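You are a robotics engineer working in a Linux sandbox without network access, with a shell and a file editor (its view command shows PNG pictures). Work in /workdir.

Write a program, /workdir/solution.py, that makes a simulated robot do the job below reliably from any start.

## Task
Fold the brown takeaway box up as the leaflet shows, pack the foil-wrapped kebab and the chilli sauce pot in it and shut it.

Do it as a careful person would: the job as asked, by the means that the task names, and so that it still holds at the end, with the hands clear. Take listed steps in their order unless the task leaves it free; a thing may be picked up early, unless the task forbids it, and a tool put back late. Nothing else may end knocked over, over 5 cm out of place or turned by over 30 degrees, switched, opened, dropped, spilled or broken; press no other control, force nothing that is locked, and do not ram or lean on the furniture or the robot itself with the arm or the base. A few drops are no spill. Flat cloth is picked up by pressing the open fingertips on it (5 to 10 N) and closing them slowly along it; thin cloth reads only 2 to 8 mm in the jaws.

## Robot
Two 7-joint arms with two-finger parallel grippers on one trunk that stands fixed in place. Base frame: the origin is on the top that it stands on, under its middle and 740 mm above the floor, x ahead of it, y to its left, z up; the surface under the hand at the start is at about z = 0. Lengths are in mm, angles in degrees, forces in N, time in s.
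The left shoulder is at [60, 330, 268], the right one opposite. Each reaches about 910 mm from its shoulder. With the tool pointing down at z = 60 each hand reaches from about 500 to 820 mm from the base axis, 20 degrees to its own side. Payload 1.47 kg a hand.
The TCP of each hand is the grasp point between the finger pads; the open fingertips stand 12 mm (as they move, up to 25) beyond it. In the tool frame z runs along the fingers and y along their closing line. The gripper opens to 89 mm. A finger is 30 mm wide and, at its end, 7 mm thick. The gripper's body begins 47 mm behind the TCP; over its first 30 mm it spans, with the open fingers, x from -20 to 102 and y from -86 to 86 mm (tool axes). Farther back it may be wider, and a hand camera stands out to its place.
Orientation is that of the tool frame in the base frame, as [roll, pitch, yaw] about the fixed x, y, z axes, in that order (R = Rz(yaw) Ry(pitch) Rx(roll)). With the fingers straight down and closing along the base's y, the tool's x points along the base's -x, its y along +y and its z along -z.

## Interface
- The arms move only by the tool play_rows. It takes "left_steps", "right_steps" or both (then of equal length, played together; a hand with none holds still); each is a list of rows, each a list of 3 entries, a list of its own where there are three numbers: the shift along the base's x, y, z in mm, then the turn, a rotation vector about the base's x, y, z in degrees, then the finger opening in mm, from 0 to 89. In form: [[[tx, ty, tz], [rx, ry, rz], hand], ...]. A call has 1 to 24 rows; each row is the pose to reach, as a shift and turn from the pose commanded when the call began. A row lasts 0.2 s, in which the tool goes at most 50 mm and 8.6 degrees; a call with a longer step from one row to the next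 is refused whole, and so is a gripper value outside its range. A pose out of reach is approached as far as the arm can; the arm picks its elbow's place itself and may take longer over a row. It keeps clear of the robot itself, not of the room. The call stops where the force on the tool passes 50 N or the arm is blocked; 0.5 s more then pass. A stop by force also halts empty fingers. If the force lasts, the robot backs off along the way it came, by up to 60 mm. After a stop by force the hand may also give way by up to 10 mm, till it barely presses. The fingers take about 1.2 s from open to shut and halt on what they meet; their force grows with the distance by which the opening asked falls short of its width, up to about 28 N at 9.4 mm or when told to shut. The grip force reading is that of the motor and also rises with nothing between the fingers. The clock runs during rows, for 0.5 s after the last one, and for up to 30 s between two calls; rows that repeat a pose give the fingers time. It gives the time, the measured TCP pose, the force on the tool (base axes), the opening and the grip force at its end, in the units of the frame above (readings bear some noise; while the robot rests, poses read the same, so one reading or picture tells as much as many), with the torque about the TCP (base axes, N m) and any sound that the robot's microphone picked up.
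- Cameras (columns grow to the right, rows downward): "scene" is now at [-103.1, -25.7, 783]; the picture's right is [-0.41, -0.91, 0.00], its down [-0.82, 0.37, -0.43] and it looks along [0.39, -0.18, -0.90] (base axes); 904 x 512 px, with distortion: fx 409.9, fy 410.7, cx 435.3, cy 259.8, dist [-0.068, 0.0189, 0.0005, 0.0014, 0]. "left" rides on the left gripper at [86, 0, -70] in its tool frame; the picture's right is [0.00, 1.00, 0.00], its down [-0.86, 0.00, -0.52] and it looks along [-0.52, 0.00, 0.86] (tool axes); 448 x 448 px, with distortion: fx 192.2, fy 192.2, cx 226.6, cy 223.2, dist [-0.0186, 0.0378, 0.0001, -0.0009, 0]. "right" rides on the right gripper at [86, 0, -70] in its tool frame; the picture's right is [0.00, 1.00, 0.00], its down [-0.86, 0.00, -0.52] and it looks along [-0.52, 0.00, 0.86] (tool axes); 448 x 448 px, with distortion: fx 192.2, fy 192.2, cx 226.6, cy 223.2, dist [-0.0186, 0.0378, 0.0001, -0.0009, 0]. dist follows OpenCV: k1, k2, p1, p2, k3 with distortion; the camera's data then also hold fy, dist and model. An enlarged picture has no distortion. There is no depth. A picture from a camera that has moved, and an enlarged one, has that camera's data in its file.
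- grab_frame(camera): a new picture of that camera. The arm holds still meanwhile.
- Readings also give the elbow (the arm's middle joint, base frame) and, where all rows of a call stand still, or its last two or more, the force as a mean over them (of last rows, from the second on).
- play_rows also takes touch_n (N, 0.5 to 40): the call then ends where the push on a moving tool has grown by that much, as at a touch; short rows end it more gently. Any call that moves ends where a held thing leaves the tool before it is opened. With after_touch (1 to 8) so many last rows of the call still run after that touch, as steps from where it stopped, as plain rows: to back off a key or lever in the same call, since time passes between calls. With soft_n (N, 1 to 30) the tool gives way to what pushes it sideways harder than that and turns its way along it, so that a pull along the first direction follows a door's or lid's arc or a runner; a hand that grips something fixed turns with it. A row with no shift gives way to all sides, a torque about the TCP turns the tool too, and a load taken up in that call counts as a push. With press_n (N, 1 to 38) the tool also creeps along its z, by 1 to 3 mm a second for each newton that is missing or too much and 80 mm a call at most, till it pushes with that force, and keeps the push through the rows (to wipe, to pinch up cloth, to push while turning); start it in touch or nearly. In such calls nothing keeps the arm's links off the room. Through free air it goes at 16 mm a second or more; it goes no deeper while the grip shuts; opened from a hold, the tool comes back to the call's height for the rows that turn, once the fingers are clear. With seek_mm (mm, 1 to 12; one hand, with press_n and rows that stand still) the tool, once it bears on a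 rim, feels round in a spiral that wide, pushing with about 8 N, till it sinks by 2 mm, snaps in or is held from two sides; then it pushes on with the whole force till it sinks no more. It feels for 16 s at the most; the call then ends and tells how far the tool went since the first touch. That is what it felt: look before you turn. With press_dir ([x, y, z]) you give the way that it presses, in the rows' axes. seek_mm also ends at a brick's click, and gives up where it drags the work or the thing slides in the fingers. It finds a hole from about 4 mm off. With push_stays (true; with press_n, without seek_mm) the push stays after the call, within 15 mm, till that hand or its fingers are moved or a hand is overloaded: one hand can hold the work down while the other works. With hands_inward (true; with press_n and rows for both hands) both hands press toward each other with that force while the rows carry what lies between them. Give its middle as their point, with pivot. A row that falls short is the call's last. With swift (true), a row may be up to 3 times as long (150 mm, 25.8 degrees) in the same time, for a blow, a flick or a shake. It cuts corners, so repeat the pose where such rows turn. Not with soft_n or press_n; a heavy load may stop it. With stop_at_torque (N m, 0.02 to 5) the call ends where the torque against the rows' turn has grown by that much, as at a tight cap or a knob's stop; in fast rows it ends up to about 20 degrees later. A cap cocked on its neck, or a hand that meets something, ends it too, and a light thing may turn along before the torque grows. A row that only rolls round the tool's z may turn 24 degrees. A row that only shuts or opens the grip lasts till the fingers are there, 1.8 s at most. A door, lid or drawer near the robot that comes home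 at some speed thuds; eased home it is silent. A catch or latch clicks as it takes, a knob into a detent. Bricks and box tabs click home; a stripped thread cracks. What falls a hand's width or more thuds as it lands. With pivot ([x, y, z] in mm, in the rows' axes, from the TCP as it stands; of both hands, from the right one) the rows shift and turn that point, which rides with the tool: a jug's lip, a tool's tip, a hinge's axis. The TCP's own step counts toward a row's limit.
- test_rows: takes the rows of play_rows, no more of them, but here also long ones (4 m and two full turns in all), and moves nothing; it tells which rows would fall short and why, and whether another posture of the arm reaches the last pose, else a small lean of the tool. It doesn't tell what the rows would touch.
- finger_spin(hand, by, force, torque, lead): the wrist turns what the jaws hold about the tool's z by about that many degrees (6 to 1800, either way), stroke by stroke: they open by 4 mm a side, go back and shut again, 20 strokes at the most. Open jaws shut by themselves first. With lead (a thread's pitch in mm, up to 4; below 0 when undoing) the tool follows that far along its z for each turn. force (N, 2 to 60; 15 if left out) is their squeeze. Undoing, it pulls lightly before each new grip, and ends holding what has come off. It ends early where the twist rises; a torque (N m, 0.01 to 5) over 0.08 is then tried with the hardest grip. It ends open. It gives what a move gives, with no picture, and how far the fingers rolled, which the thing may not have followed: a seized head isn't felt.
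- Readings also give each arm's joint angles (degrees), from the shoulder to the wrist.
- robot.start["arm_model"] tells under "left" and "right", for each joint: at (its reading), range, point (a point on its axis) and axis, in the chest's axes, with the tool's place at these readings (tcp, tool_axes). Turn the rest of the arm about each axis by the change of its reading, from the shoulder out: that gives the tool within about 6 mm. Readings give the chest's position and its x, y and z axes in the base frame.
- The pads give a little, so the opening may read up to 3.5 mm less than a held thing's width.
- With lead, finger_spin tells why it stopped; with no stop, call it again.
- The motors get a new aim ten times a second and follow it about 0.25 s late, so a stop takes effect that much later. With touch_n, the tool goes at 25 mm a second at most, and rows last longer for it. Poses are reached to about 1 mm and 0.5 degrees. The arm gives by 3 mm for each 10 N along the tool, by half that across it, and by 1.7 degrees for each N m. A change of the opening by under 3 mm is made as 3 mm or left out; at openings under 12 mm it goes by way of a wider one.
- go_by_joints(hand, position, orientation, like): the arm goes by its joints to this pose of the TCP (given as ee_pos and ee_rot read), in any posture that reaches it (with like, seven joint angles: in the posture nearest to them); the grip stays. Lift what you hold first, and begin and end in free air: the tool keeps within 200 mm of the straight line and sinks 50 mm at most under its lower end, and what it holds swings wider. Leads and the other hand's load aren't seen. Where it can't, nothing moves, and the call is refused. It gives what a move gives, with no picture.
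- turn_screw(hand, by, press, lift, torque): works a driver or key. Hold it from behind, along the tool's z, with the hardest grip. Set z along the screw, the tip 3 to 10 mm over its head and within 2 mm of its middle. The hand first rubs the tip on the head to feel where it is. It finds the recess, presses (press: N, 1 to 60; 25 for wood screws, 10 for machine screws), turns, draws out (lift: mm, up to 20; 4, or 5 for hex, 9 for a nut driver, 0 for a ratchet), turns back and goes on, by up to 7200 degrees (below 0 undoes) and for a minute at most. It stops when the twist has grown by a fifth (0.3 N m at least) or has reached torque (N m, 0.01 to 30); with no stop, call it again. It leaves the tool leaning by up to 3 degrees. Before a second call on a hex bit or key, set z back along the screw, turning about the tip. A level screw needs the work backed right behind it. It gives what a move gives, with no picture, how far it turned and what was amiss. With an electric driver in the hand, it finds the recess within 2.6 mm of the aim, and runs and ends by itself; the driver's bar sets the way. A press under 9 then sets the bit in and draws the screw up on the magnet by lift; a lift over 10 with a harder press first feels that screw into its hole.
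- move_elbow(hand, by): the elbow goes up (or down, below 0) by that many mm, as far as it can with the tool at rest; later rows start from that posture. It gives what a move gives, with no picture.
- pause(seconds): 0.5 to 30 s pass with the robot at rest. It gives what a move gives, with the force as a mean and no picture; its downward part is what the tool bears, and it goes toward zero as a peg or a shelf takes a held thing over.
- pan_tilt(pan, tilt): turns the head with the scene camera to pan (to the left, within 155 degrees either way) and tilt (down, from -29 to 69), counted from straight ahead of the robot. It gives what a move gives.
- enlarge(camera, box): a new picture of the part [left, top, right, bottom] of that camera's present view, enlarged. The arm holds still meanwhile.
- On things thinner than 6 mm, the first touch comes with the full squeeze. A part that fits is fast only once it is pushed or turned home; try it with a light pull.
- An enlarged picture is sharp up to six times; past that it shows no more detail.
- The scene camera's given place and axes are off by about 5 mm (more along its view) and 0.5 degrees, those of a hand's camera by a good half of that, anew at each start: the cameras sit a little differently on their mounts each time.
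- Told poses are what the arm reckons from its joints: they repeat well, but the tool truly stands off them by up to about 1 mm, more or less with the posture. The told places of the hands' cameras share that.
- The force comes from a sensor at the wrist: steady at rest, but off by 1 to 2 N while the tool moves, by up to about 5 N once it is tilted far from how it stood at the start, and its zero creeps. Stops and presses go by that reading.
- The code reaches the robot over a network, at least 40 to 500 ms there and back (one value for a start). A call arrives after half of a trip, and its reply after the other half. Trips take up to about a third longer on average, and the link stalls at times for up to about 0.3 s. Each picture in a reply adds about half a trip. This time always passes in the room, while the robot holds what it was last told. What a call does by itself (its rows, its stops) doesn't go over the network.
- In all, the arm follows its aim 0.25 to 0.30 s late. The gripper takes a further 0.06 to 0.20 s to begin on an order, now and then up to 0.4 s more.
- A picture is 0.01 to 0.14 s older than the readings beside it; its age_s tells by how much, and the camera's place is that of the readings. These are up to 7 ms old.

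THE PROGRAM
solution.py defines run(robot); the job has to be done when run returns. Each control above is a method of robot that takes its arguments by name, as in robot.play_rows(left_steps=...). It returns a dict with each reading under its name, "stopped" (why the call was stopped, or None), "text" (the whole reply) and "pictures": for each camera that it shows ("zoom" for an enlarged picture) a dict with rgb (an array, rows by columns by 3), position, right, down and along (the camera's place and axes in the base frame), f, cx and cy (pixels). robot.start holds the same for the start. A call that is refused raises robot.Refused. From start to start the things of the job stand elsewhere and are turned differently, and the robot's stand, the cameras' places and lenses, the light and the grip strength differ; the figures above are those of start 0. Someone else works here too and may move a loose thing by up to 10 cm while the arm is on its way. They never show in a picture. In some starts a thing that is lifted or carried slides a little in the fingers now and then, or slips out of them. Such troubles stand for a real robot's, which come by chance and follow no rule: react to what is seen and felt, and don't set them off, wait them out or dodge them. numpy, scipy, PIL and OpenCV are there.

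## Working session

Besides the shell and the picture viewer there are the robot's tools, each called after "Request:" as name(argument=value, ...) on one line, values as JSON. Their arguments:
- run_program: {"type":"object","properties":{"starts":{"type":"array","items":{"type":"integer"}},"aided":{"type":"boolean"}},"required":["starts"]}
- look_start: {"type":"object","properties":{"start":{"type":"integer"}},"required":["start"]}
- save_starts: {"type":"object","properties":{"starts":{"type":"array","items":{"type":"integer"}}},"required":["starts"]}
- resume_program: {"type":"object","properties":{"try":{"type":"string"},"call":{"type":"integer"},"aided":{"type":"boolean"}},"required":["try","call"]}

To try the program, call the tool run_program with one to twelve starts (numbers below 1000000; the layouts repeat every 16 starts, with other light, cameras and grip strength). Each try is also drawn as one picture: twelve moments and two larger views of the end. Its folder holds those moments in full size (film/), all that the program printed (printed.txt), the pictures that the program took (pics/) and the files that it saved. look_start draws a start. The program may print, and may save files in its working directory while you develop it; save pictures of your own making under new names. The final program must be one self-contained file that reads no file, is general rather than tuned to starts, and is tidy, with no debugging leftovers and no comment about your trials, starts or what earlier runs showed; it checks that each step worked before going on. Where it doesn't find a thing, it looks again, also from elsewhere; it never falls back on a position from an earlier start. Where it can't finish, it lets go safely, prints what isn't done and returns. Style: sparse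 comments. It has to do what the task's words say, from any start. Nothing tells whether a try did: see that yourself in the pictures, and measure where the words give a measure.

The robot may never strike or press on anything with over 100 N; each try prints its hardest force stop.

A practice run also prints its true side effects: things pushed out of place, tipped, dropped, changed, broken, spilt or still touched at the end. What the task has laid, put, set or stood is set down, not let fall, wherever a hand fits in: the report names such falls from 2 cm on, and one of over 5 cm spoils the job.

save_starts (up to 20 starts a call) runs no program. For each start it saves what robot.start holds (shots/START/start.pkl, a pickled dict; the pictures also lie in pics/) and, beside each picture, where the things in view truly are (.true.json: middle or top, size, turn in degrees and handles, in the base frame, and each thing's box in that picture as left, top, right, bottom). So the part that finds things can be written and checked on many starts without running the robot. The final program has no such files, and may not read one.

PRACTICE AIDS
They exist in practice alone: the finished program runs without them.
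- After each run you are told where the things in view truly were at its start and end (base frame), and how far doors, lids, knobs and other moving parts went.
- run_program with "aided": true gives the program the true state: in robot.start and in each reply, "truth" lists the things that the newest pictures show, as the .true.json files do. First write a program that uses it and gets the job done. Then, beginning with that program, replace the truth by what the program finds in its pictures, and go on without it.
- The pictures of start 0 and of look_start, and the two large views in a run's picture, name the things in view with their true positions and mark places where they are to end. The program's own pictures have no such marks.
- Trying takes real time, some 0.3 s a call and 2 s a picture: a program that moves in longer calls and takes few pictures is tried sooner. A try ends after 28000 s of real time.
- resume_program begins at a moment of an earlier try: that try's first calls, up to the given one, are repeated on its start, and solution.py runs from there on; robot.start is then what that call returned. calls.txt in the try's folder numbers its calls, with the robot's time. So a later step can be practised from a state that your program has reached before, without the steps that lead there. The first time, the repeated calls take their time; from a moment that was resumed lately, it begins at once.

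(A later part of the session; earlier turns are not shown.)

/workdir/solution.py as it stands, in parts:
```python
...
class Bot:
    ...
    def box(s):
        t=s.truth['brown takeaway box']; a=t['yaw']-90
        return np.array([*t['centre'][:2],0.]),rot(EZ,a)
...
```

```bash
cd /workdir
cat > core.py <<'EOF'
import numpy as np
import cv2
from scipy.spatial.transform import Rotation

EX, EY, EZ = np.eye(3)
SIDE = {"left": 1, "right": -1}
OTHER = {"left": "right", "right": "left"}
CARD = 1.8
HALF_X, HALF_Y, WALL = 63.5, 100.5, 60.0


def unit(v):
    v = np.asarray(v, float)
    return v / np.linalg.norm(v)


def sin(deg):
    return np.sin(np.radians(deg))


def cos(deg):
    return np.cos(np.radians(deg))


def rot(axis, deg):
    return Rotation.from_rotvec(unit(axis) * np.radians(deg)).as_matrix()


def rotvec(R):
    return np.degrees(Rotation.from_matrix(R).as_rotvec())


def down(camera_yaw):
    """Tool pointing down, its camera towards the given direction."""
    x = np.array([cos(camera_yaw), sin(camera_yaw), 0.0])
    return np.column_stack([x, np.cross(-EZ, x), -EZ])


def tip_length(opening):
    """How far the fingertips stand beyond the TCP."""
    return -29.9 + np.sqrt(55.2 ** 2 - (opening / 2 - 9.3) ** 2)


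class Failed(Exception):
    pass


class Arm:
    def __init__(self, model, chest):
        self.at = np.array(model["at"])
        self.points = np.array(model["point"]) + chest
        self.axes = np.array([unit(a) for a in model["axis"]])
        self.tcp = np.array(model["tcp"]) + chest
        self.tool = Rotation.from_matrix(np.array(model["tool_axes"]).T).as_matrix()
        self.shoulder = self.points[0]

    def forward(self, q):
        R, t, points, axes = np.eye(3), np.zeros(3), [], []
        turns = Rotation.from_rotvec(self.axes * np.radians(q - self.at)[:, None]).as_matrix()
        for point, axis, turn in zip(self.points, self.axes, turns):
            points.append(R @ point + t)
            axes.append(R @ axis)
            t, R = t + R @ (point - turn @ point), R @ turn
        return R @ self.tcp + t, R @ self.tool, np.array(points), np.array(axes)

    def posture(self, p, R):
        """Joint angles for a TCP pose with the elbow straight up."""
        d = p - self.shoulder
        q = np.array([np.degrees(np.arctan2(d[1], d[0])) * np.sign(self.axes[0][2]), 0, 0, 120, 0, 50, 0.0])
        for _ in range(80):
            tcp, tool, points, axes = self.forward(q)
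            error = np.r_[(p - tcp) / 300, np.radians(rotvec(R @ tool.T)), -np.radians(q[2])]
            J = np.vstack([np.cross(axes, tcp - points).T / 300, axes.T, np.eye(7)[2]])
            step = np.linalg.solve(J.T @ J + 1e-4 * np.eye(7), J.T @ error)
            q += np.degrees(step * min(1, 0.4 / max(1e-9, np.abs(step).max())))
            if np.abs(error).max() < 1e-4:
                break
        q[6] = (q[6] + 180) % 360 - 180
        return q


class Hands:
    """Moves the hands through poses (point between the fingertips, rotation, opening)."""

    def __init__(self, robot):
        self.robot, self.last = robot, robot.start
        chest = np.array(robot.start["chest position"])
        self.arms = {h: Arm(robot.start["arm_model"][h], chest) for h in SIDE}
        self.opening = {h: float(np.clip(round(self.last[h + "_grip_width"]), 0, 89)) for h in SIDE}
        self.aim = {h: self.measured(h) for h in SIDE}

    def call(self, name, **args):
        reply = getattr(self.robot, name)(**args)
        if "left_ee_pos" in reply:
            self.last = reply
        return reply

    def measured(self, hand):
        R = Rotation.from_euler("xyz", self.last[hand + "_ee_rot"], degrees=True).as_matrix()
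        return np.array(self.last[hand + "_ee_pos"], float), R

    def sync(self, hand):
        self.aim[hand] = self.measured(hand)

    def force(self, hand):
        return np.array(self.last[hand + "_contact_force"], float)

    def tip(self, hand):
        p, R = self.measured(hand)
        return p + R[:, 2] * tip_length(self.opening[hand])

    def pose(self, hand):
        p, R = self.aim[hand]
        return p + R[:, 2] * tip_length(self.opening[hand]), R, self.opening[hand]

    def _rows(self, paths, step, turn):
        now = {h: self.pose(h) for h in paths}
        rows = {h: [] for h in paths}
        for i in range(max(map(len, paths.values()))):
            goal = {}
            for h, path in paths.items():
                given = (*path[min(i, len(path) - 1)], None, None)
                goal[h] = [old if new is None else new for old, new in zip(now[h], given)]
            shift = {h: np.asarray(goal[h][0], float) - now[h][0] for h in paths}
            spin = {h: rotvec(goal[h][1] @ now[h][1].T) for h in paths}
            n = max(1, *(int(np.ceil(max(np.linalg.norm(shift[h]) / step, np.linalg.norm(spin[h]) / turn) - 1e-3))
                         for h in paths))
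            for h in paths:
                for k in np.arange(1, n + 1) / n:
                    R = Rotation.from_rotvec(np.radians(spin[h]) * k).as_matrix() @ now[h][1]
                    opening = now[h][2] + k * (goal[h][2] - now[h][2])
                    rows[h].append((now[h][0] + k * shift[h] - R[:, 2] * tip_length(opening), R, opening))
                now[h] = (now[h][0] + shift[h], goal[h][1], goal[h][2])
        return rows

    def play(self, paths, step=30.0, turn=8.0, **options):
        rows = self._rows(paths, step, turn)
        count = len(next(iter(rows.values())))
        per_call = int(np.ceil(count / np.ceil(count / min(24, 170 // turn))))
        for first in range(0, count, per_call):
            part = {h: rows[h][first:first + per_call] for h in rows}
            steps = {h + "_steps": [[(p - self.aim[h][0]).tolist(), rotvec(R @ self.aim[h][1].T).tolist(), float(g)]
                                    for p, R, g in part[h]] for h in part}
            reply = self.call("play_rows", **steps, **options)
            short = "out of reach" in reply["text"]
            for h in part:
                *self.aim[h], self.opening[h] = part[h][-1]
                if reply["stopped"] or short or "press_n" in options:
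                    self.sync(h)
            if reply["stopped"] and "as was asked" in reply["stopped"]:
                return True
            if reply["stopped"] or short:
                raise Failed("the arm stopped: " + (reply["stopped"] or reply["text"].split("out of reach")[1][:160]))
        return False

    def move(self, hand, *path, **options):
        return self.play({hand: path}, **options)

    def shift(self, hand, by, **options):
        return self.move(hand, (self.pose(hand)[0] + by,), **options)

    def grip(self, hand, opening):
        p, R = self.aim[hand]
        self.move(hand, (p + R[:, 2] * tip_length(opening), None, opening))

    def swing(self, hand, tip, R):
        """Goes through free air by the joints, into the upright posture."""
        p = np.asarray(tip, float) - R[:, 2] * tip_length(self.opening[hand])
        reply = self.call("go_by_joints", hand=hand, position=p.tolist(),
                          orientation=Rotation.from_matrix(R).as_euler("xyz", degrees=True).tolist(),
                          like=self.arms[hand].posture(p, R).tolist())
        self.sync(hand)
        if reply["stopped"]:
            raise Failed("the arm stopped: " + reply["stopped"])

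    def press(self, hand, newtons, direction=-EZ, stays=False):
        extra = {"push_stays": True} if stays else {}
        self.move(hand, *[(None,)] * 4, press_n=newtons, press_dir=unit(direction).tolist(), **extra)

    def leave(self, hand, by):
        """Backs out of a contact, after which the aim and the reading agree again."""
        self.shift(hand, by, step=10)
        self.sync(hand)


class Frame:
    """The box's frame: x towards its front wall, y along its length."""

    def __init__(self, x, y, heading):
        self.origin, self.heading, self.R = np.array([x, y, 0.0]), heading, rot(EZ, heading)

    def at(self, x, y, z):
        return self.origin + self.R @ np.array([x, y, z], float)

    def local(self, point):
        return (np.asarray(point) - self.origin) @ self.R

    def side(self, hand):
        """The sign of y on this hand's side of the box."""
        return SIDE[hand] * (1 if cos(self.heading) > 0 else -1)

    def tool(self, camera_yaw, lean_x=0.0, lean_y=0.0):
        """Tool pointing down, with the wrist leaning towards the box's x and y by so many degrees."""
        lean = Rotation.from_rotvec(np.radians([-lean_y, lean_x, 0.0])).as_matrix()
        return self.R @ lean @ down(camera_yaw)
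EOF
cat > dev.py <<'EOF'

PIV={'front wall':(63.5,0),'back wall':(-63.5,0),'left outer wall':(0,-101),'right outer wall':(0,101)}
class Dev(Hands):
    def __init__(s,robot):
        super().__init__(robot); s.truth={}; s.note(robot.start); s.n=0
    def note(s,r):
        if r.get('truth'):
            s.truth={t['name'].replace('brown takeaway box ','').replace('brown takeaway box','box'):t for t in r['truth']}
    def call(s,name,**k):
        r=super().call(name,**k); s.note(r); s.n+=1
        x=[l for l in r['text'].split('\n') if name not in('grab_frame','enlarge') and l and not l.startswith(('left_','right_','left joints','right joints','chest','head pan','time_s')) and 'as was asked' not in l]
        if x: print('   [%d]'%s.n,' | '.join(x)[:200])
        return r
    def true_box(s):
        t=s.truth['box']; a=t['yaw']-90; c=np.array(t['centre'][:2],float)
        L=[(0,0)]; W=[c]
        for n,p in PIV.items():
            if n in s.truth: L.append(p); W.append(s.truth[n]['pivot'][:2])
        L=np.array(L,float); W=np.array(W,float)
        if len(L)>=3:
            l=L-L.mean(0); w=W-W.mean(0); a2=np.degrees(np.arctan2((l[:,0]*w[:,1]-l[:,1]*w[:,0]).sum(),(l*w).sum()))
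            a+=np.clip((a2-a+180)%360-180,-.5,.5)
        c=(W-L@rot(EZ,a)[:2,:2].T).mean(0)
        return Frame(*c,a)
    def ang(s):
        return ' '.join('%s=%.0f'%(n.replace('left ','L').replace('right ','R').replace(' wall','').replace(' ',''),t['now']) for n,t in sorted(s.truth.items()) if 'now' in t and abs(t['now'])>1.5)
    def tell(s,tag,*hands):
        f=s.true_box(); t=s.truth['box']
        print('#%d'%s.n,tag,'box %.1f %.1f %.1f'%(*f.origin[:2],f.heading),('z%g tilt%g'%(t['centre'][2],t['tilt']) if t['tilt'] or t['centre'][2]>1 else ''),'|',s.ang(),*['| %s tip%s f%s'%(h[0],np.round(f.local(s.tip(h)),1).tolist(),np.round(s.force(h)@f.R,1).tolist()) for h in hands])
    def snap(s,cam='scene',box=None):
        return s.call('grab_frame',camera=cam) if box is None else s.call('enlarge',camera=cam,box=box)
    def q(s,h): print('   q',h,s.last[h+'_joint angles'])
EOF
cat > mk.sh <<'EOF'
#!/bin/bash
cd /workdir; cat core.py dev.py steps.py - > solution.py; python3 -m py_compile solution.py
EOF
cat > steps.py <<'EOF'

def hold(b, hand, point, R, opening=0):
    b.move(hand, (point + EZ * 90, R, opening), (point + EZ * 8,))
    b.press(hand, 18, stays=True)


def catch_edge(b, hand, on_card, beyond, towards, R, push):
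    b.move(hand, (on_card + EZ * 60, R), (on_card + EZ * 6,))
    b.press(hand, 2)
    top = b.tip(hand)[2]
    b.leave(hand, EZ * 6)
    b.move(hand, (beyond + EZ * (top + 5),), (beyond + EZ * (top - CARD + 0.4),), step=15)
    b.tell('edge0 top %.1f' % top, hand, OTHER[hand])
    b.press(hand, push, towards)
    b.tell('edge1', hand, OTHER[hand])


def raise_front(b, f, hand):
    s = f.side(hand)
    far = OTHER[hand]
    b.grip(far, 0)
    b.swing(far, f.at(-35, -s * 25, 160), f.tool(-s * 90))
    b.swing(hand, f.at(110, s * 40, 160), f.tool(s * 90))
    hold(b, far, f.at(-35, -s * 25, 0), f.tool(-s * 90, -5, -s * 15))
    b.grip(hand, 70)
    R = f.tool(s * 90, 4)
    catch_edge(b, hand, f.at(75 - 35, s * 40, 2.7), f.at(133 - 35, s * 40, 0), -f.R[:, 0], R, 4)
    p = f.local(b.pose(hand)[0])
    pad = p + f.R.T @ R[:, 1] * 35 * np.sign((f.R.T @ R[:, 1])[0])
    hinge = np.array([pad[0] - 59.5, pad[1], 1.0])
    print('pad', pad)
    for a in (5, 10, 20, 30):
        T = rot(EY, -a)
        Rn = f.tool(s * 90, 4 + a * 0.3)
        e = f.R.T @ Rn[:, 1]; e *= np.sign(e[0])
        b.move(hand, (f.at(*(hinge + T @ (pad - hinge) - 35 * e)), Rn), step=3, turn=2)
        b.tell(a, hand, far)
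EOF
./mk.sh <<'EOF'
def run(robot):
    b=Dev(robot); f=b.true_box()
    raise_front(b,f,'left' if f.origin[1]>0 else 'right')
EOF
```

```text
(no output)
```

Request:
run_program(starts=[1], aided=true)

```text
start 1: the program ran to its end; ended at 29 s after 15 calls; force stops 0; side effects: tk box is still touched; picture: runs/015_start1/film.png
truly, at the start (base frame, mm): brown takeaway box middle [207.0, 136.0, 1.0], turned 91.0 degrees; foil-wrapped kebab middle [280.0, -190.0, 15.0], turned 116.0 degrees; brown takeaway box inside top [203.0, 136.0, 2.0], turned 91.0 degrees; chilli sauce pot middle [213.0, 473.0, 14.0], turned -95.0 degrees; pickle pot middle [85.0, 490.0, 14.0], turned 90.0 degrees; brown takeaway box left front ear middle [302.0, 12.0, 1.0], turned to -0.0 degrees (shut 90.0, open 0.0); brown takeaway box front wall middle [300.0, 139.0, 1.0], turned to 0.0 degrees (shut 90.0, open 0.0); brown takeaway box left outer wall middle [210.0, 6.0, 1.0], turned to 0.0 degrees (shut 90.0, open 0.0); brown takeaway box left wall top middle [211.0, -27.0, 1.0], turned to 0.0 degrees (shut 90.0, open 0.0); garlic sauce pot middle [285.0, 490.0, 14.0], turned 90.0 degrees; brown takeaway box left inner wall middle [212.0, -59.0, 1.0], turned to 0.0 degrees (shut 90.0, open 0.0); brown takeaway box right front ear middle [295.0, 266.0, 1.0], turned to -0.0 degrees (shut 90.0, open 0.0); brown takeaway box right outer wall middle [203.0, 267.0, 1.0], turned to 0.0 degrees (shut 90.0, open 0.0); brown takeaway box left back ear middle [118.0, 7.0, 1.0], turned to 0.0 degrees (shut 90.0, open 0.0); brown takeaway box back wall middle [113.0, 134.0, 1.0], turned to -0.0 degrees (shut 90.0, open 0.0); brown takeaway box right wall top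 middle [203.0, 300.0, 1.0], turned to 0.0 degrees (shut 90.0, open 0.0)
truly, at the end (base frame, mm): brown takeaway box middle [207.0, 139.0, 1.0], turned 91.0 degrees; foil-wrapped kebab middle [280.0, -190.0, 15.0], turned 116.0 degrees; brown takeaway box inside top [203.0, 139.0, 2.0], turned 91.0 degrees; chilli sauce pot middle [213.0, 473.0, 14.0], turned -95.0 degrees; brown takeaway box front wall middle [300.0, 141.0, 1.0], turned to 0.0 degrees (shut 90.0, open 0.0); brown takeaway box back wall middle [113.0, 136.0, 1.0], turned to 0.0 degrees (shut 90.0, open 0.0); brown takeaway box right front ear middle [296.0, 268.0, 1.0], turned to -0.0 degrees (shut 90.0, open 0.0); brown takeaway box left outer wall middle [210.0, 8.0, 1.0], turned to 0.0 degrees (shut 90.0, open 0.0); brown takeaway box left back ear middle [118.0, 10.0, 1.0], turned to 0.0 degrees (shut 90.0, open 0.0); brown takeaway box left wall top middle [211.0, -24.0, 1.0], turned to -0.0 degrees (shut 90.0, open 0.0); brown takeaway box right outer wall middle [204.0, 270.0, 1.0], turned to 0.0 degrees (shut 90.0, open 0.0); brown takeaway box lid middle [21.0, 134.0, 1.0], turned to -0.0 degrees (shut 90.0, open 0.0); brown takeaway box left front ear middle [302.0, 14.0, 1.0], turned to 0.0 degrees (shut 90.0, open 0.0); brown takeaway box right wall top middle [203.0, 302.0, 1.0], turned to -0.0 degrees (shut 90.0, open 0.0); brown takeaway box right back ear middle [112.0, 263.0, 1.0], turned to 0.0 degrees (shut 90.0, open 0.0); brown takeaway box left inner wall middle [212.0, -56.0, 1.0], turned to -0.0 degrees (shut 90.0, open 0.0)
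truly, parts that move: brown takeaway box left front ear turns from 90 (shut) to 0 (open) degrees: -0 at the start, -0 to -0 on the way, 0 at the end; brown takeaway box front wall turns from 90 (shut) to 0 (open) degrees: 0 at the start, 0 to 0 on the way, 0 at the end; brown takeaway box left outer wall turns from 90 (shut) to 0 (open) degrees: 0 at the start, 0 to 0 on the way, 0 at the end; brown takeaway box left wall top turns from 90 (shut) to 0 (open) degrees: 0 at the start, 0 to 0 on the way, -0 at the end; brown takeaway box left inner wall turns from 90 (shut) to 0 (open) degrees: 0 at the start, 0 to 0 on the way, -0 at the end; brown takeaway box right front ear turns from 90 (shut) to 0 (open) degrees: -0 at the start, -0 to -0 on the way, -0 at the end; brown takeaway box right outer wall turns from 90 (shut) to 0 (open) degrees: 0 at the start, 0 to 0 on the way, 0 at the end; brown takeaway box left back ear turns from 90 (shut) to 0 (open) degrees: 0 at the start, 0 to 0 on the way, 0 at the end
#10 edge0 top 6.4 box 207.0 138.6 1.5  |  | l tip[97.9, 38.4, 5.3] f[0.2, 0.1, 0.0] | r tip[-34.4, -25.3, 5.1] f[-1.0, -4.7, 18.2]
#11 edge1 box 207.0 138.6 1.5  |  | l tip[91.5, 38.5, 5.9] f[0.1, 0.1, -0.1] | r tip[-34.3, -25.2, 5.1] f[-0.9, -4.8, 18.0]
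pad [126.82145484  40.82946987   3.45236184]
#12 5 box 207.2 138.6 1.5  |  | l tip[90.7, 37.6, 12.0] f[0.2, -0.0, -0.1] | r tip[-34.5, -25.2, 5.1] f[-1.1, -4.7, 17.7]
#13 10 box 207.2 138.6 1.5  |  | l tip[90.1, 38.5, 17.1] f[0.2, -0.0, -0.1] | r tip[-34.5, -25.2, 5.1] f[-1.2, -4.9, 17.8]
#14 20 box 207.2 138.8 1.5  |  | l tip[86.8, 38.1, 29.5] f[0.2, -0.0, -0.2] | r tip[-34.5, -25.3, 5.1] f[-1.1, -4.6, 17.9]
#15 30 box 207.2 138.8 1.5  |  | l tip[82.9, 37.4, 40.4] f[0.2, 0.1, -0.2] | r tip[-34.5, -25.3, 5.1] f[-0.7, -4.5, 17.9]
```

```bash
cd /workdir; python3 - <<'EOF'
s=open('core.py').read()
s=s.replace('''    def leave(self''','''    def touch(self, hand, by, newtons=1.5, step=1.5):
        return self.shift(hand, by, touch_n=newtons, step=step)

    def leave(self''')
open('core.py','w').write(s)
EOF
cat > steps.py <<'EOF'

def hold(b, hand, point, R, opening=0):
    b.move(hand, (point + EZ * 90, R, opening), (point + EZ * 14,))
    b.touch(hand, -EZ * 20, 3, 3)
    b.press(hand, 15, stays=True)


def raise_front(b, f, hand):
    s = f.side(hand)
    far = OTHER[hand]
    b.grip(far, 0)
    b.swing(far, f.at(-35, -s * 25, 160), f.tool(-s * 90))
    b.grip(hand, 70)
    b.swing(hand, f.at(80, s * 40, 160), f.tool(s * 90))
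    R = f.tool(s * 90, 4)
    b.move(hand, (f.at(80 - 35, s * 40, 12), R))
    b.touch(hand, -EZ * 15)
    top = b.tip(hand)[2]
    b.tell('top', hand)
    b.move(hand, (f.at(45, s * 40, 12),), (f.at(131 - 35, s * 40, 12),))
    hold(b, far, f.at(-35, -s * 25, 0), f.tool(-s * 90, -5, -s * 15))
    b.move(hand, (f.at(131 - 35, s * 40, top - CARD + 0.4),), step=5)
    b.tell('edge0', hand, far)
    b.touch(hand, -f.R[:, 0] * 16, 2, 1)
    b.tell('edge1', hand, far)
    b.shift(hand, -f.R[:, 0] * 1.5)
    b.tell('edge2', hand, far)
    p = f.local(b.pose(hand)[0])
    pad = p + f.R.T @ R[:, 1] * 35 * np.sign((f.R.T @ R[:, 1])[0])
    hinge = np.array([pad[0] - 59.5, pad[1], 1.0])
    print('pad', pad)
    for a in (5, 10, 20, 30):
        T = rot(EY, -a)
        Rn = f.tool(s * 90, 4 + a * 0.3)
        e = f.R.T @ Rn[:, 1]; e *= np.sign(e[0])
        b.move(hand, (f.at(*(hinge + T @ (pad - hinge) - 35 * e)), Rn), step=3, turn=2)
        b.tell(a, hand, far)
EOF
./mk.sh <<'EOF'
def run(robot):
    b=Dev(robot); f=b.true_box()
    raise_front(b,f,'left' if f.origin[1]>0 else 'right')
EOF
```

```text
(no output)
```

Request:
run_program(starts=[1], aided=true)

```text
start 1: the program ran to its end; ended at 33 s after 17 calls; force stops 0; side effects: tk box is still touched; picture: runs/016_start1/film.png
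truly, at the start (base frame, mm): brown takeaway box middle [207.0, 136.0, 1.0], turned 91.0 degrees; foil-wrapped kebab middle [280.0, -190.0, 15.0], turned 116.0 degrees; brown takeaway box inside top [203.0, 136.0, 2.0], turned 91.0 degrees; chilli sauce pot middle [213.0, 473.0, 14.0], turned -95.0 degrees; pickle pot middle [85.0, 490.0, 14.0], turned 90.0 degrees; brown takeaway box left front ear middle [302.0, 12.0, 1.0], turned to -0.0 degrees (shut 90.0, open 0.0); brown takeaway box front wall middle [300.0, 139.0, 1.0], turned to 0.0 degrees (shut 90.0, open 0.0); brown takeaway box left outer wall middle [210.0, 6.0, 1.0], turned to 0.0 degrees (shut 90.0, open 0.0); brown takeaway box left wall top middle [211.0, -27.0, 1.0], turned to 0.0 degrees (shut 90.0, open 0.0); garlic sauce pot middle [285.0, 490.0, 14.0], turned 90.0 degrees; brown takeaway box left inner wall middle [212.0, -59.0, 1.0], turned to 0.0 degrees (shut 90.0, open 0.0); brown takeaway box right front ear middle [295.0, 266.0, 1.0], turned to -0.0 degrees (shut 90.0, open 0.0); brown takeaway box right outer wall middle [203.0, 267.0, 1.0], turned to 0.0 degrees (shut 90.0, open 0.0); brown takeaway box left back ear middle [118.0, 7.0, 1.0], turned to 0.0 degrees (shut 90.0, open 0.0); brown takeaway box back wall middle [113.0, 134.0, 1.0], turned to -0.0 degrees (shut 90.0, open 0.0); brown takeaway box right wall top middle [203.0, 300.0, 1.0], turned to 0.0 degrees (shut 90.0, open 0.0)
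truly, at the end (base frame, mm): brown takeaway box middle [207.0, 138.0, 1.0], turned 92.0 degrees; foil-wrapped kebab middle [280.0, -190.0, 15.0], turned 116.0 degrees; brown takeaway box inside top [203.0, 138.0, 2.0], turned 92.0 degrees; chilli sauce pot middle [213.0, 473.0, 14.0], turned -95.0 degrees; brown takeaway box front wall middle [300.0, 141.0, 1.0], turned to 0.9 degrees (shut 90.0, open 0.0); brown takeaway box back wall middle [113.0, 136.0, 1.0], turned to 0.0 degrees (shut 90.0, open 0.0); brown takeaway box right front ear middle [295.0, 268.0, 1.0], turned to 0.0 degrees (shut 90.0, open 0.0); brown takeaway box left outer wall middle [211.0, 8.0, 1.0], turned to 0.0 degrees (shut 90.0, open 0.0); brown takeaway box left back ear middle [119.0, 9.0, 1.0], turned to 0.0 degrees (shut 90.0, open 0.0); brown takeaway box right outer wall middle [202.0, 269.0, 1.0], turned to 0.0 degrees (shut 90.0, open 0.0); brown takeaway box lid middle [21.0, 133.0, 1.0], turned to -0.0 degrees (shut 90.0, open 0.0); brown takeaway box right wall top middle [201.0, 302.0, 1.0], turned to -0.0 degrees (shut 90.0, open 0.0); brown takeaway box left front ear middle [303.0, 15.0, 1.0], turned to 0.0 degrees (shut 90.0, open 0.0); brown takeaway box right back ear middle [111.0, 262.0, 1.0], turned to 0.0 degrees (shut 90.0, open 0.0); brown takeaway box left inner wall middle [213.0, -57.0, 1.0], turned to -0.0 degrees (shut 90.0, open 0.0); brown takeaway box left lid wing middle [22.0, 17.0, 1.0], turned to 0.0 degrees (shut 90.0, open 0.0)
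truly, parts that move: brown takeaway box left front ear turns from 90 (shut) to 0 (open) degrees: -0 at the start, -0 to -0 on the way, 0 at the end; brown takeaway box front wall turns from 90 (shut) to 0 (open) degrees: 0 at the start, 0 to 0.9 on the way, 0.9 at the end; brown takeaway box left outer wall turns from 90 (shut) to 0 (open) degrees: 0 at the start, 0 to 0 on the way, 0 at the end; brown takeaway box left wall top turns from 90 (shut) to 0 (open) degrees: 0 at the start, 0 to 0 on the way, -0 at the end; brown takeaway box left inner wall turns from 90 (shut) to 0 (open) degrees: 0 at the start, 0 to 0 on the way, -0 at the end; brown takeaway box right front ear turns from 90 (shut) to 0 (open) degrees: -0 at the start, -0 to -0 on the way, 0 at the end; brown takeaway box right outer wall turns from 90 (shut) to 0 (open) degrees: 0 at the start, 0 to 0 on the way, 0 at the end; brown takeaway box left back ear turns from 90 (shut) to 0 (open) degrees: 0 at the start, 0 to 0 on the way, 0 at the end
#6 top box 206.6 136.4 1.4  |  | l tip[45.2, 40.1, 3.9] f[0.3, 0.1, 0.5]
#11 edge0 box 207.4 138.0 1.5  |  | l tip[95.6, 38.4, 2.3] f[0.1, -0.0, 0.1] | r tip[-35.2, -25.2, 5.1] f[-0.8, -4.8, 15.8]
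#12 edge1 box 207.4 138.0 1.5  |  | l tip[87.8, 38.1, 2.7] f[1.3, 0.2, 0.0] | r tip[-35.2, -25.0, 5.1] f[-1.0, -4.7, 15.9]
#13 edge2 box 207.2 138.0 1.7  |  | l tip[87.8, 37.9, 3.0] f[2.7, -0.8, 0.2] | r tip[-35.2, -24.8, 5.1] f[-0.7, -4.4, 15.8]
pad [122.0275342   39.81289974   0.24359301]
#14 5 box 206.6 138.2 1.9  |  | l tip[87.1, 38.0, 8.3] f[0.1, -0.0, -0.1] | r tip[-35.0, -24.7, 5.1] f[-1.0, -4.0, 15.4]
#15 10 box 206.6 138.2 1.9  |  | l tip[87.0, 37.3, 15.0] f[0.1, -0.0, -0.3] | r tip[-34.9, -24.7, 5.1] f[-1.3, -4.1, 15.4]
#16 20 box 206.6 138.2 1.9  |  | l tip[84.6, 37.6, 26.5] f[0.2, -0.0, -0.1] | r tip[-34.9, -24.7, 5.1] f[-1.3, -3.8, 15.3]
#17 30 box 206.6 138.4 2.1  |  | l tip[81.1, 37.1, 37.3] f[0.3, -0.0, -0.2] | r tip[-35.0, -24.7, 5.1] f[-1.2, -3.9, 15.0]
```

```bash
cd /workdir && ls && cat core.py
```

```text
__pycache__
cam.py
core.py
dev.py
lib0.py
mk.sh
pics
runs
shots
solution.py
start0
steps.py
tmp
import numpy as np
import cv2
from scipy.spatial.transform import Rotation

EX, EY, EZ = np.eye(3)
SIDE = {"left": 1, "right": -1}
OTHER = {"left": "right", "right": "left"}
CARD = 1.8
HALF_X, HALF_Y, WALL = 63.5, 100.5, 60.0


def unit(v):
    v = np.asarray(v, float)
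    return v / np.linalg.norm(v)


def sin(deg):
    return np.sin(np.radians(deg))


def cos(deg):
    return np.cos(np.radians(deg))


def rot(axis, deg):
    return Rotation.from_rotvec(unit(axis) * np.radians(deg)).as_matrix()


def rotvec(R):
    return np.degrees(Rotation.from_matrix(R).as_rotvec())


def down(camera_yaw):
    """Tool pointing down, its camera towards the given direction."""
    x = np.array([cos(camera_yaw), sin(camera_yaw), 0.0])
    return np.column_stack([x, np.cross(-EZ, x), -EZ])


def tip_length(opening):
    """How far the fingertips stand beyond the TCP."""
    return -29.9 + np.sqrt(55.2 ** 2 - (opening / 2 - 9.3) ** 2)


class Failed(Exception):
    pass


class Arm:
    def __init__(self, model, chest):
        self.at = np.array(model["at"])
        self.points = np.array(model["point"]) + chest
        self.axes = np.array([unit(a) for a in model["axis"]])
        self.tcp = np.array(model["tcp"]) + chest
        self.tool = Rotation.from_matrix(np.array(model["tool_axes"]).T).as_matrix()
        self.shoulder = self.points[0]

    def forward(self, q):
        R, t, points, axes = np.eye(3), np.zeros(3), [], []
        turns = Rotation.from_rotvec(self.axes * np.radians(q - self.at)[:, None]).as_matrix()
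        for point, axis, turn in zip(self.points, self.axes, turns):
            points.append(R @ point + t)
            axes.append(R @ axis)
            t, R = t + R @ (point - turn @ point), R @ turn
        return R @ self.tcp + t, R @ self.tool, np.array(points), np.array(axes)

    def posture(self, p, R):
        """Joint angles for a TCP pose with the elbow straight up."""
        d = p - self.shoulder
        q = np.array([np.degrees(np.arctan2(d[1], d[0])) * np.sign(self.axes[0][2]), 0, 0, 120, 0, 50, 0.0])
        for _ in range(80):
            tcp, tool, points, axes = self.forward(q)
            error = np.r_[(p - tcp) / 300, np.radians(rotvec(R @ tool.T)), -np.radians(q[2])]
            J = np.vstack([np.cross(axes, tcp - points).T / 300, axes.T, np.eye(7)[2]])
            step = np.linalg.solve(J.T @ J + 1e-4 * np.eye(7), J.T @ error)
            q += np.degrees(step * min(1, 0.4 / max(1e-9, np.abs(step).max())))
            if np.abs(error).max() < 1e-4:
                break
        q[6] = (q[6] + 180) % 360 - 180
        return q


class Hands:
    """Moves the hands through poses (point between the fingertips, rotation, opening)."""

    def __init__(self, robot):
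        self.robot, self.last = robot, robot.start
        chest = np.array(robot.start["chest position"])
        self.arms = {h: Arm(robot.start["arm_model"][h], chest) for h in SIDE}
        self.opening = {h: float(np.clip(round(self.last[h + "_grip_width"]), 0, 89)) for h in SIDE}
        self.aim = {h: self.measured(h) for h in SIDE}

    def call(self, name, **args):
        reply = getattr(self.robot, name)(**args)
        if "left_ee_pos" in reply:
            self.last = reply
        return reply

    def measured(self, hand):
        R = Rotation.from_euler("xyz", self.last[hand + "_ee_rot"], degrees=True).as_matrix()
        return np.array(self.last[hand + "_ee_pos"], float), R

    def sync(self, hand):
        self.aim[hand] = self.measured(hand)

    def force(self, hand):
        return np.array(self.last[hand + "_contact_force"], float)

    def tip(self, hand):
        p, R = self.measured(hand)
        return p + R[:, 2] * tip_length(self.opening[hand])

    def pose(self, hand):
        p, R = self.aim[hand]
        return p + R[:, 2] * tip_length(self.opening[hand]), R, self.opening[hand]

    def _rows(self, paths, step, turn):
        now = {h: self.pose(h) for h in paths}
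        rows = {h: [] for h in paths}
        for i in range(max(map(len, paths.values()))):
            goal = {}
            for h, path in paths.items():
                given = (*path[min(i, len(path) - 1)], None, None)
                goal[h] = [old if new is None else new for old, new in zip(now[h], given)]
            shift = {h: np.asarray(goal[h][0], float) - now[h][0] for h in paths}
            spin = {h: rotvec(goal[h][1] @ now[h][1].T) for h in paths}
            n = max(1, *(int(np.ceil(max(np.linalg.norm(shift[h]) / step, np.linalg.norm(spin[h]) / turn) - 1e-3))
                         for h in paths))
            for h in paths:
                for k in np.arange(1, n + 1) / n:
                    R = Rotation.from_rotvec(np.radians(spin[h]) * k).as_matrix() @ now[h][1]
                    opening = now[h][2] + k * (goal[h][2] - now[h][2])
                    rows[h].append((now[h][0] + k * shift[h] - R[:, 2] * tip_length(opening), R, opening))
                now[h] = (now[h][0] + shift[h], goal[h][1], goal[h][2])
        return rows

    def play(self, paths, step=30.0, turn=8.0, **options):
        rows = self._rows(paths, step, turn)
        count = len(next(iter(rows.values())))
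        per_call = int(np.ceil(count / np.ceil(count / min(24, 170 // turn))))
        for first in range(0, count, per_call):
            part = {h: rows[h][first:first + per_call] for h in rows}
            steps = {h + "_steps": [[(p - self.aim[h][0]).tolist(), rotvec(R @ self.aim[h][1].T).tolist(), float(g)]
                                    for p, R, g in part[h]] for h in part}
            reply = self.call("play_rows", **steps, **options)
            short = "out of reach" in reply["text"]
            for h in part:
                *self.aim[h], self.opening[h] = part[h][-1]
                if reply["stopped"] or short or "press_n" in options:
                    self.sync(h)
            if reply["stopped"] and "as was asked" in reply["stopped"]:
                return True
            if reply["stopped"] or short:
                raise Failed("the arm stopped: " + (reply["stopped"] or reply["text"].split("out of reach")[1][:160]))
        return False

    def move(self, hand, *path, **options):
        return self.play({hand: path}, **options)

    def shift(self, hand, by, **options):
        return self.move(hand, (self.pose(hand)[0] + by,), **options)

    def grip(self, hand, opening):
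        p, R = self.aim[hand]
        self.move(hand, (p + R[:, 2] * tip_length(opening), None, opening))

    def swing(self, hand, tip, R):
        """Goes through free air by the joints, into the upright posture."""
        p = np.asarray(tip, float) - R[:, 2] * tip_length(self.opening[hand])
        reply = self.call("go_by_joints", hand=hand, position=p.tolist(),
                          orientation=Rotation.from_matrix(R).as_euler("xyz", degrees=True).tolist(),
                          like=self.arms[hand].posture(p, R).tolist())
        self.sync(hand)
        if reply["stopped"]:
            raise Failed("the arm stopped: " + reply["stopped"])

    def press(self, hand, newtons, direction=-EZ, stays=False):
        extra = {"push_stays": True} if stays else {}
        self.move(hand, *[(None,)] * 4, press_n=newtons, press_dir=unit(direction).tolist(), **extra)

    def touch(self, hand, by, newtons=1.5, step=1.5):
        return self.shift(hand, by, touch_n=newtons, step=step)

    def leave(self, hand, by):
        """Backs out of a contact, after which the aim and the reading agree again."""
        self.shift(hand, by, step=10)
        self.sync(hand)


class Frame:
    """The box's frame: x towards its front wall, y along its length."""

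    def __init__(self, x, y, heading):
        self.origin, self.heading, self.R = np.array([x, y, 0.0]), heading, rot(EZ, heading)

    def at(self, x, y, z):
        return self.origin + self.R @ np.array([x, y, z], float)

    def local(self, point):
        return (np.asarray(point) - self.origin) @ self.R

    def side(self, hand):
        """The sign of y on this hand's side of the box."""
        return SIDE[hand] * (1 if cos(self.heading) > 0 else -1)

    def tool(self, camera_yaw, lean_x=0.0, lean_y=0.0):
        """Tool pointing down, with the wrist leaning towards the box's x and y by so many degrees."""
        lean = Rotation.from_rotvec(np.radians([-lean_y, lean_x, 0.0])).as_matrix()
        return self.R @ lean @ down(camera_yaw)
```

```bash
cd /workdir && cat dev.py steps.py mk.sh cam.py; ls runs; ls shots/1
```

```text
PIV={'front wall':(63.5,0),'back wall':(-63.5,0),'left outer wall':(0,-101),'right outer wall':(0,101)}
class Dev(Hands):
    def __init__(s,robot):
        super().__init__(robot); s.truth={}; s.note(robot.start); s.n=0
    def note(s,r):
        if r.get('truth'):
            s.truth={t['name'].replace('brown takeaway box ','').replace('brown takeaway box','box'):t for t in r['truth']}
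    def call(s,name,**k):
        r=super().call(name,**k); s.note(r); s.n+=1
        x=[l for l in r['text'].split('\n') if name not in('grab_frame','enlarge') and l and not l.startswith(('left_','right_','left joints','right joints','chest','head pan','time_s')) and 'as was asked' not in l]
        if x: print('   [%d]'%s.n,' | '.join(x)[:200])
        return r
    def true_box(s):
        t=s.truth['box']; a=t['yaw']-90; c=np.array(t['centre'][:2],float)
        L=[(0,0)]; W=[c]
        for n,p in PIV.items():
            if n in s.truth: L.append(p); W.append(s.truth[n]['pivot'][:2])
        L=np.array(L,float); W=np.array(W,float)
        if len(L)>=3:
            l=L-L.mean(0); w=W-W.mean(0); a2=np.degrees(np.arctan2((l[:,0]*w[:,1]-l[:,1]*w[:,0]).sum(),(l*w).sum()))
            a+=np.clip((a2-a+180)%360-180,-.5,.5)
        c=(W-L@rot(EZ,a)[:2,:2].T).mean(0)
        return Frame(*c,a)
    def ang(s):
        return ' '.join('%s=%.0f'%(n.replace('left ','L').replace('right ','R').replace(' wall','').replace(' ',''),t['now']) for n,t in sorted(s.truth.items()) if 'now' in t and abs(t['now'])>1.5)
    def tell(s,tag,*hands):
        f=s.true_box(); t=s.truth['box']
        print('#%d'%s.n,tag,'box %.1f %.1f %.1f'%(*f.origin[:2],f.heading),('z%g tilt%g'%(t['centre'][2],t['tilt']) if t['tilt'] or t['centre'][2]>1 else ''),'|',s.ang(),*['| %s tip%s f%s'%(h[0],np.round(f.local(s.tip(h)),1).tolist(),np.round(s.force(h)@f.R,1).tolist()) for h in hands])
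    def snap(s,cam='scene',box=None):
        return s.call('grab_frame',camera=cam) if box is None else s.call('enlarge',camera=cam,box=box)
    def q(s,h): print('   q',h,s.last[h+'_joint angles'])

def hold(b, hand, point, R, opening=0):
    b.move(hand, (point + EZ * 90, R, opening), (point + EZ * 14,))
    b.touch(hand, -EZ * 20, 3, 3)
    b.press(hand, 15, stays=True)


def raise_front(b, f, hand):
    s = f.side(hand)
    far = OTHER[hand]
    b.grip(far, 0)
    b.swing(far, f.at(-35, -s * 25, 160), f.tool(-s * 90))
    b.grip(hand, 70)
    b.swing(hand, f.at(80, s * 40, 160), f.tool(s * 90))
    R = f.tool(s * 90, 4)
    b.move(hand, (f.at(80 - 35, s * 40, 12), R))
    b.touch(hand, -EZ * 15)
    top = b.tip(hand)[2]
    b.tell('top', hand)
    b.move(hand, (f.at(45, s * 40, 12),), (f.at(131 - 35, s * 40, 12),))
    hold(b, far, f.at(-35, -s * 25, 0), f.tool(-s * 90, -5, -s * 15))
    b.move(hand, (f.at(131 - 35, s * 40, top - CARD + 0.4),), step=5)
    b.tell('edge0', hand, far)
    b.touch(hand, -f.R[:, 0] * 16, 2, 1)
    b.tell('edge1', hand, far)
    b.shift(hand, -f.R[:, 0] * 1.5)
    b.tell('edge2', hand, far)
    p = f.local(b.pose(hand)[0])
    pad = p + f.R.T @ R[:, 1] * 35 * np.sign((f.R.T @ R[:, 1])[0])
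    hinge = np.array([pad[0] - 59.5, pad[1], 1.0])
    print('pad', pad)
    for a in (5, 10, 20, 30):
        T = rot(EY, -a)
        Rn = f.tool(s * 90, 4 + a * 0.3)
        e = f.R.T @ Rn[:, 1]; e *= np.sign(e[0])
        b.move(hand, (f.at(*(hinge + T @ (pad - hinge) - 35 * e)), Rn), step=3, turn=2)
        b.tell(a, hand, far)
#!/bin/bash
cd /workdir; cat core.py dev.py steps.py - > solution.py; python3 -m py_compile solution.py
import numpy as np, cv2, json
def load(f):
    c=json.load(open(f[:-4]+'.json')); c['rgb']=cv2.imread(f)[:,:,::-1]
    for k in ('position','right','down','along'): c[k]=np.array(c[k],float)
    return c
def proj(c,P):
    d=np.asarray(P,float)-c['position']
    z=d@c['along']; x=d@c['right']/z; y=d@c['down']/z
    if c.get('dist') is not None:
        k1,k2,p1,p2,k3=c['dist']; r2=x*x+y*y; s=1+k1*r2+k2*r2*r2+k3*r2**3
        x,y=x*s+2*p1*x*y+p2*(r2+2*x*x), y*s+p1*(r2+2*y*y)+2*p2*x*y
    return np.stack([c['cx']+c['f']*x,c['cy']+c.get('fy',c['f'])*y],-1)
def ray(c,uv):
    K=np.array([[c['f'],0,c['cx']],[0,c.get('fy',c['f']),c['cy']],[0,0,1]])
    d=np.array(c['dist'],float) if c.get('dist') is not None else np.zeros(5)
    p=cv2.undistortPoints(np.array(uv,float).reshape(-1,1,2),K,d).reshape(-1,2)
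    return p[:,:1]*c['right']+p[:,1:]*c['down']+c['along']
def hit(c,uv,z):
    r=ray(c,uv); return c['position']+r*((z-c['position'][2])/r[:,2:])
def warp(c,O,U,V,w,h):
    g=np.array(O)+np.arange(w)[None,:,None]*np.array(U)+np.arange(h)[:,None,None]*np.array(V)
    m=proj(c,g).astype(np.float32)
    return cv2.remap(np.ascontiguousarray(c['rgb']),m[...,0],m[...,1],cv2.INTER_CUBIC)
002_start1
003_start0
004_start0
005_start0
006_start0
007_start0
008_start1
009_start1
010_start1
011_start1
012_start1
013_start1
014_start1
015_start1
016_start1
pics
start.pkl
```

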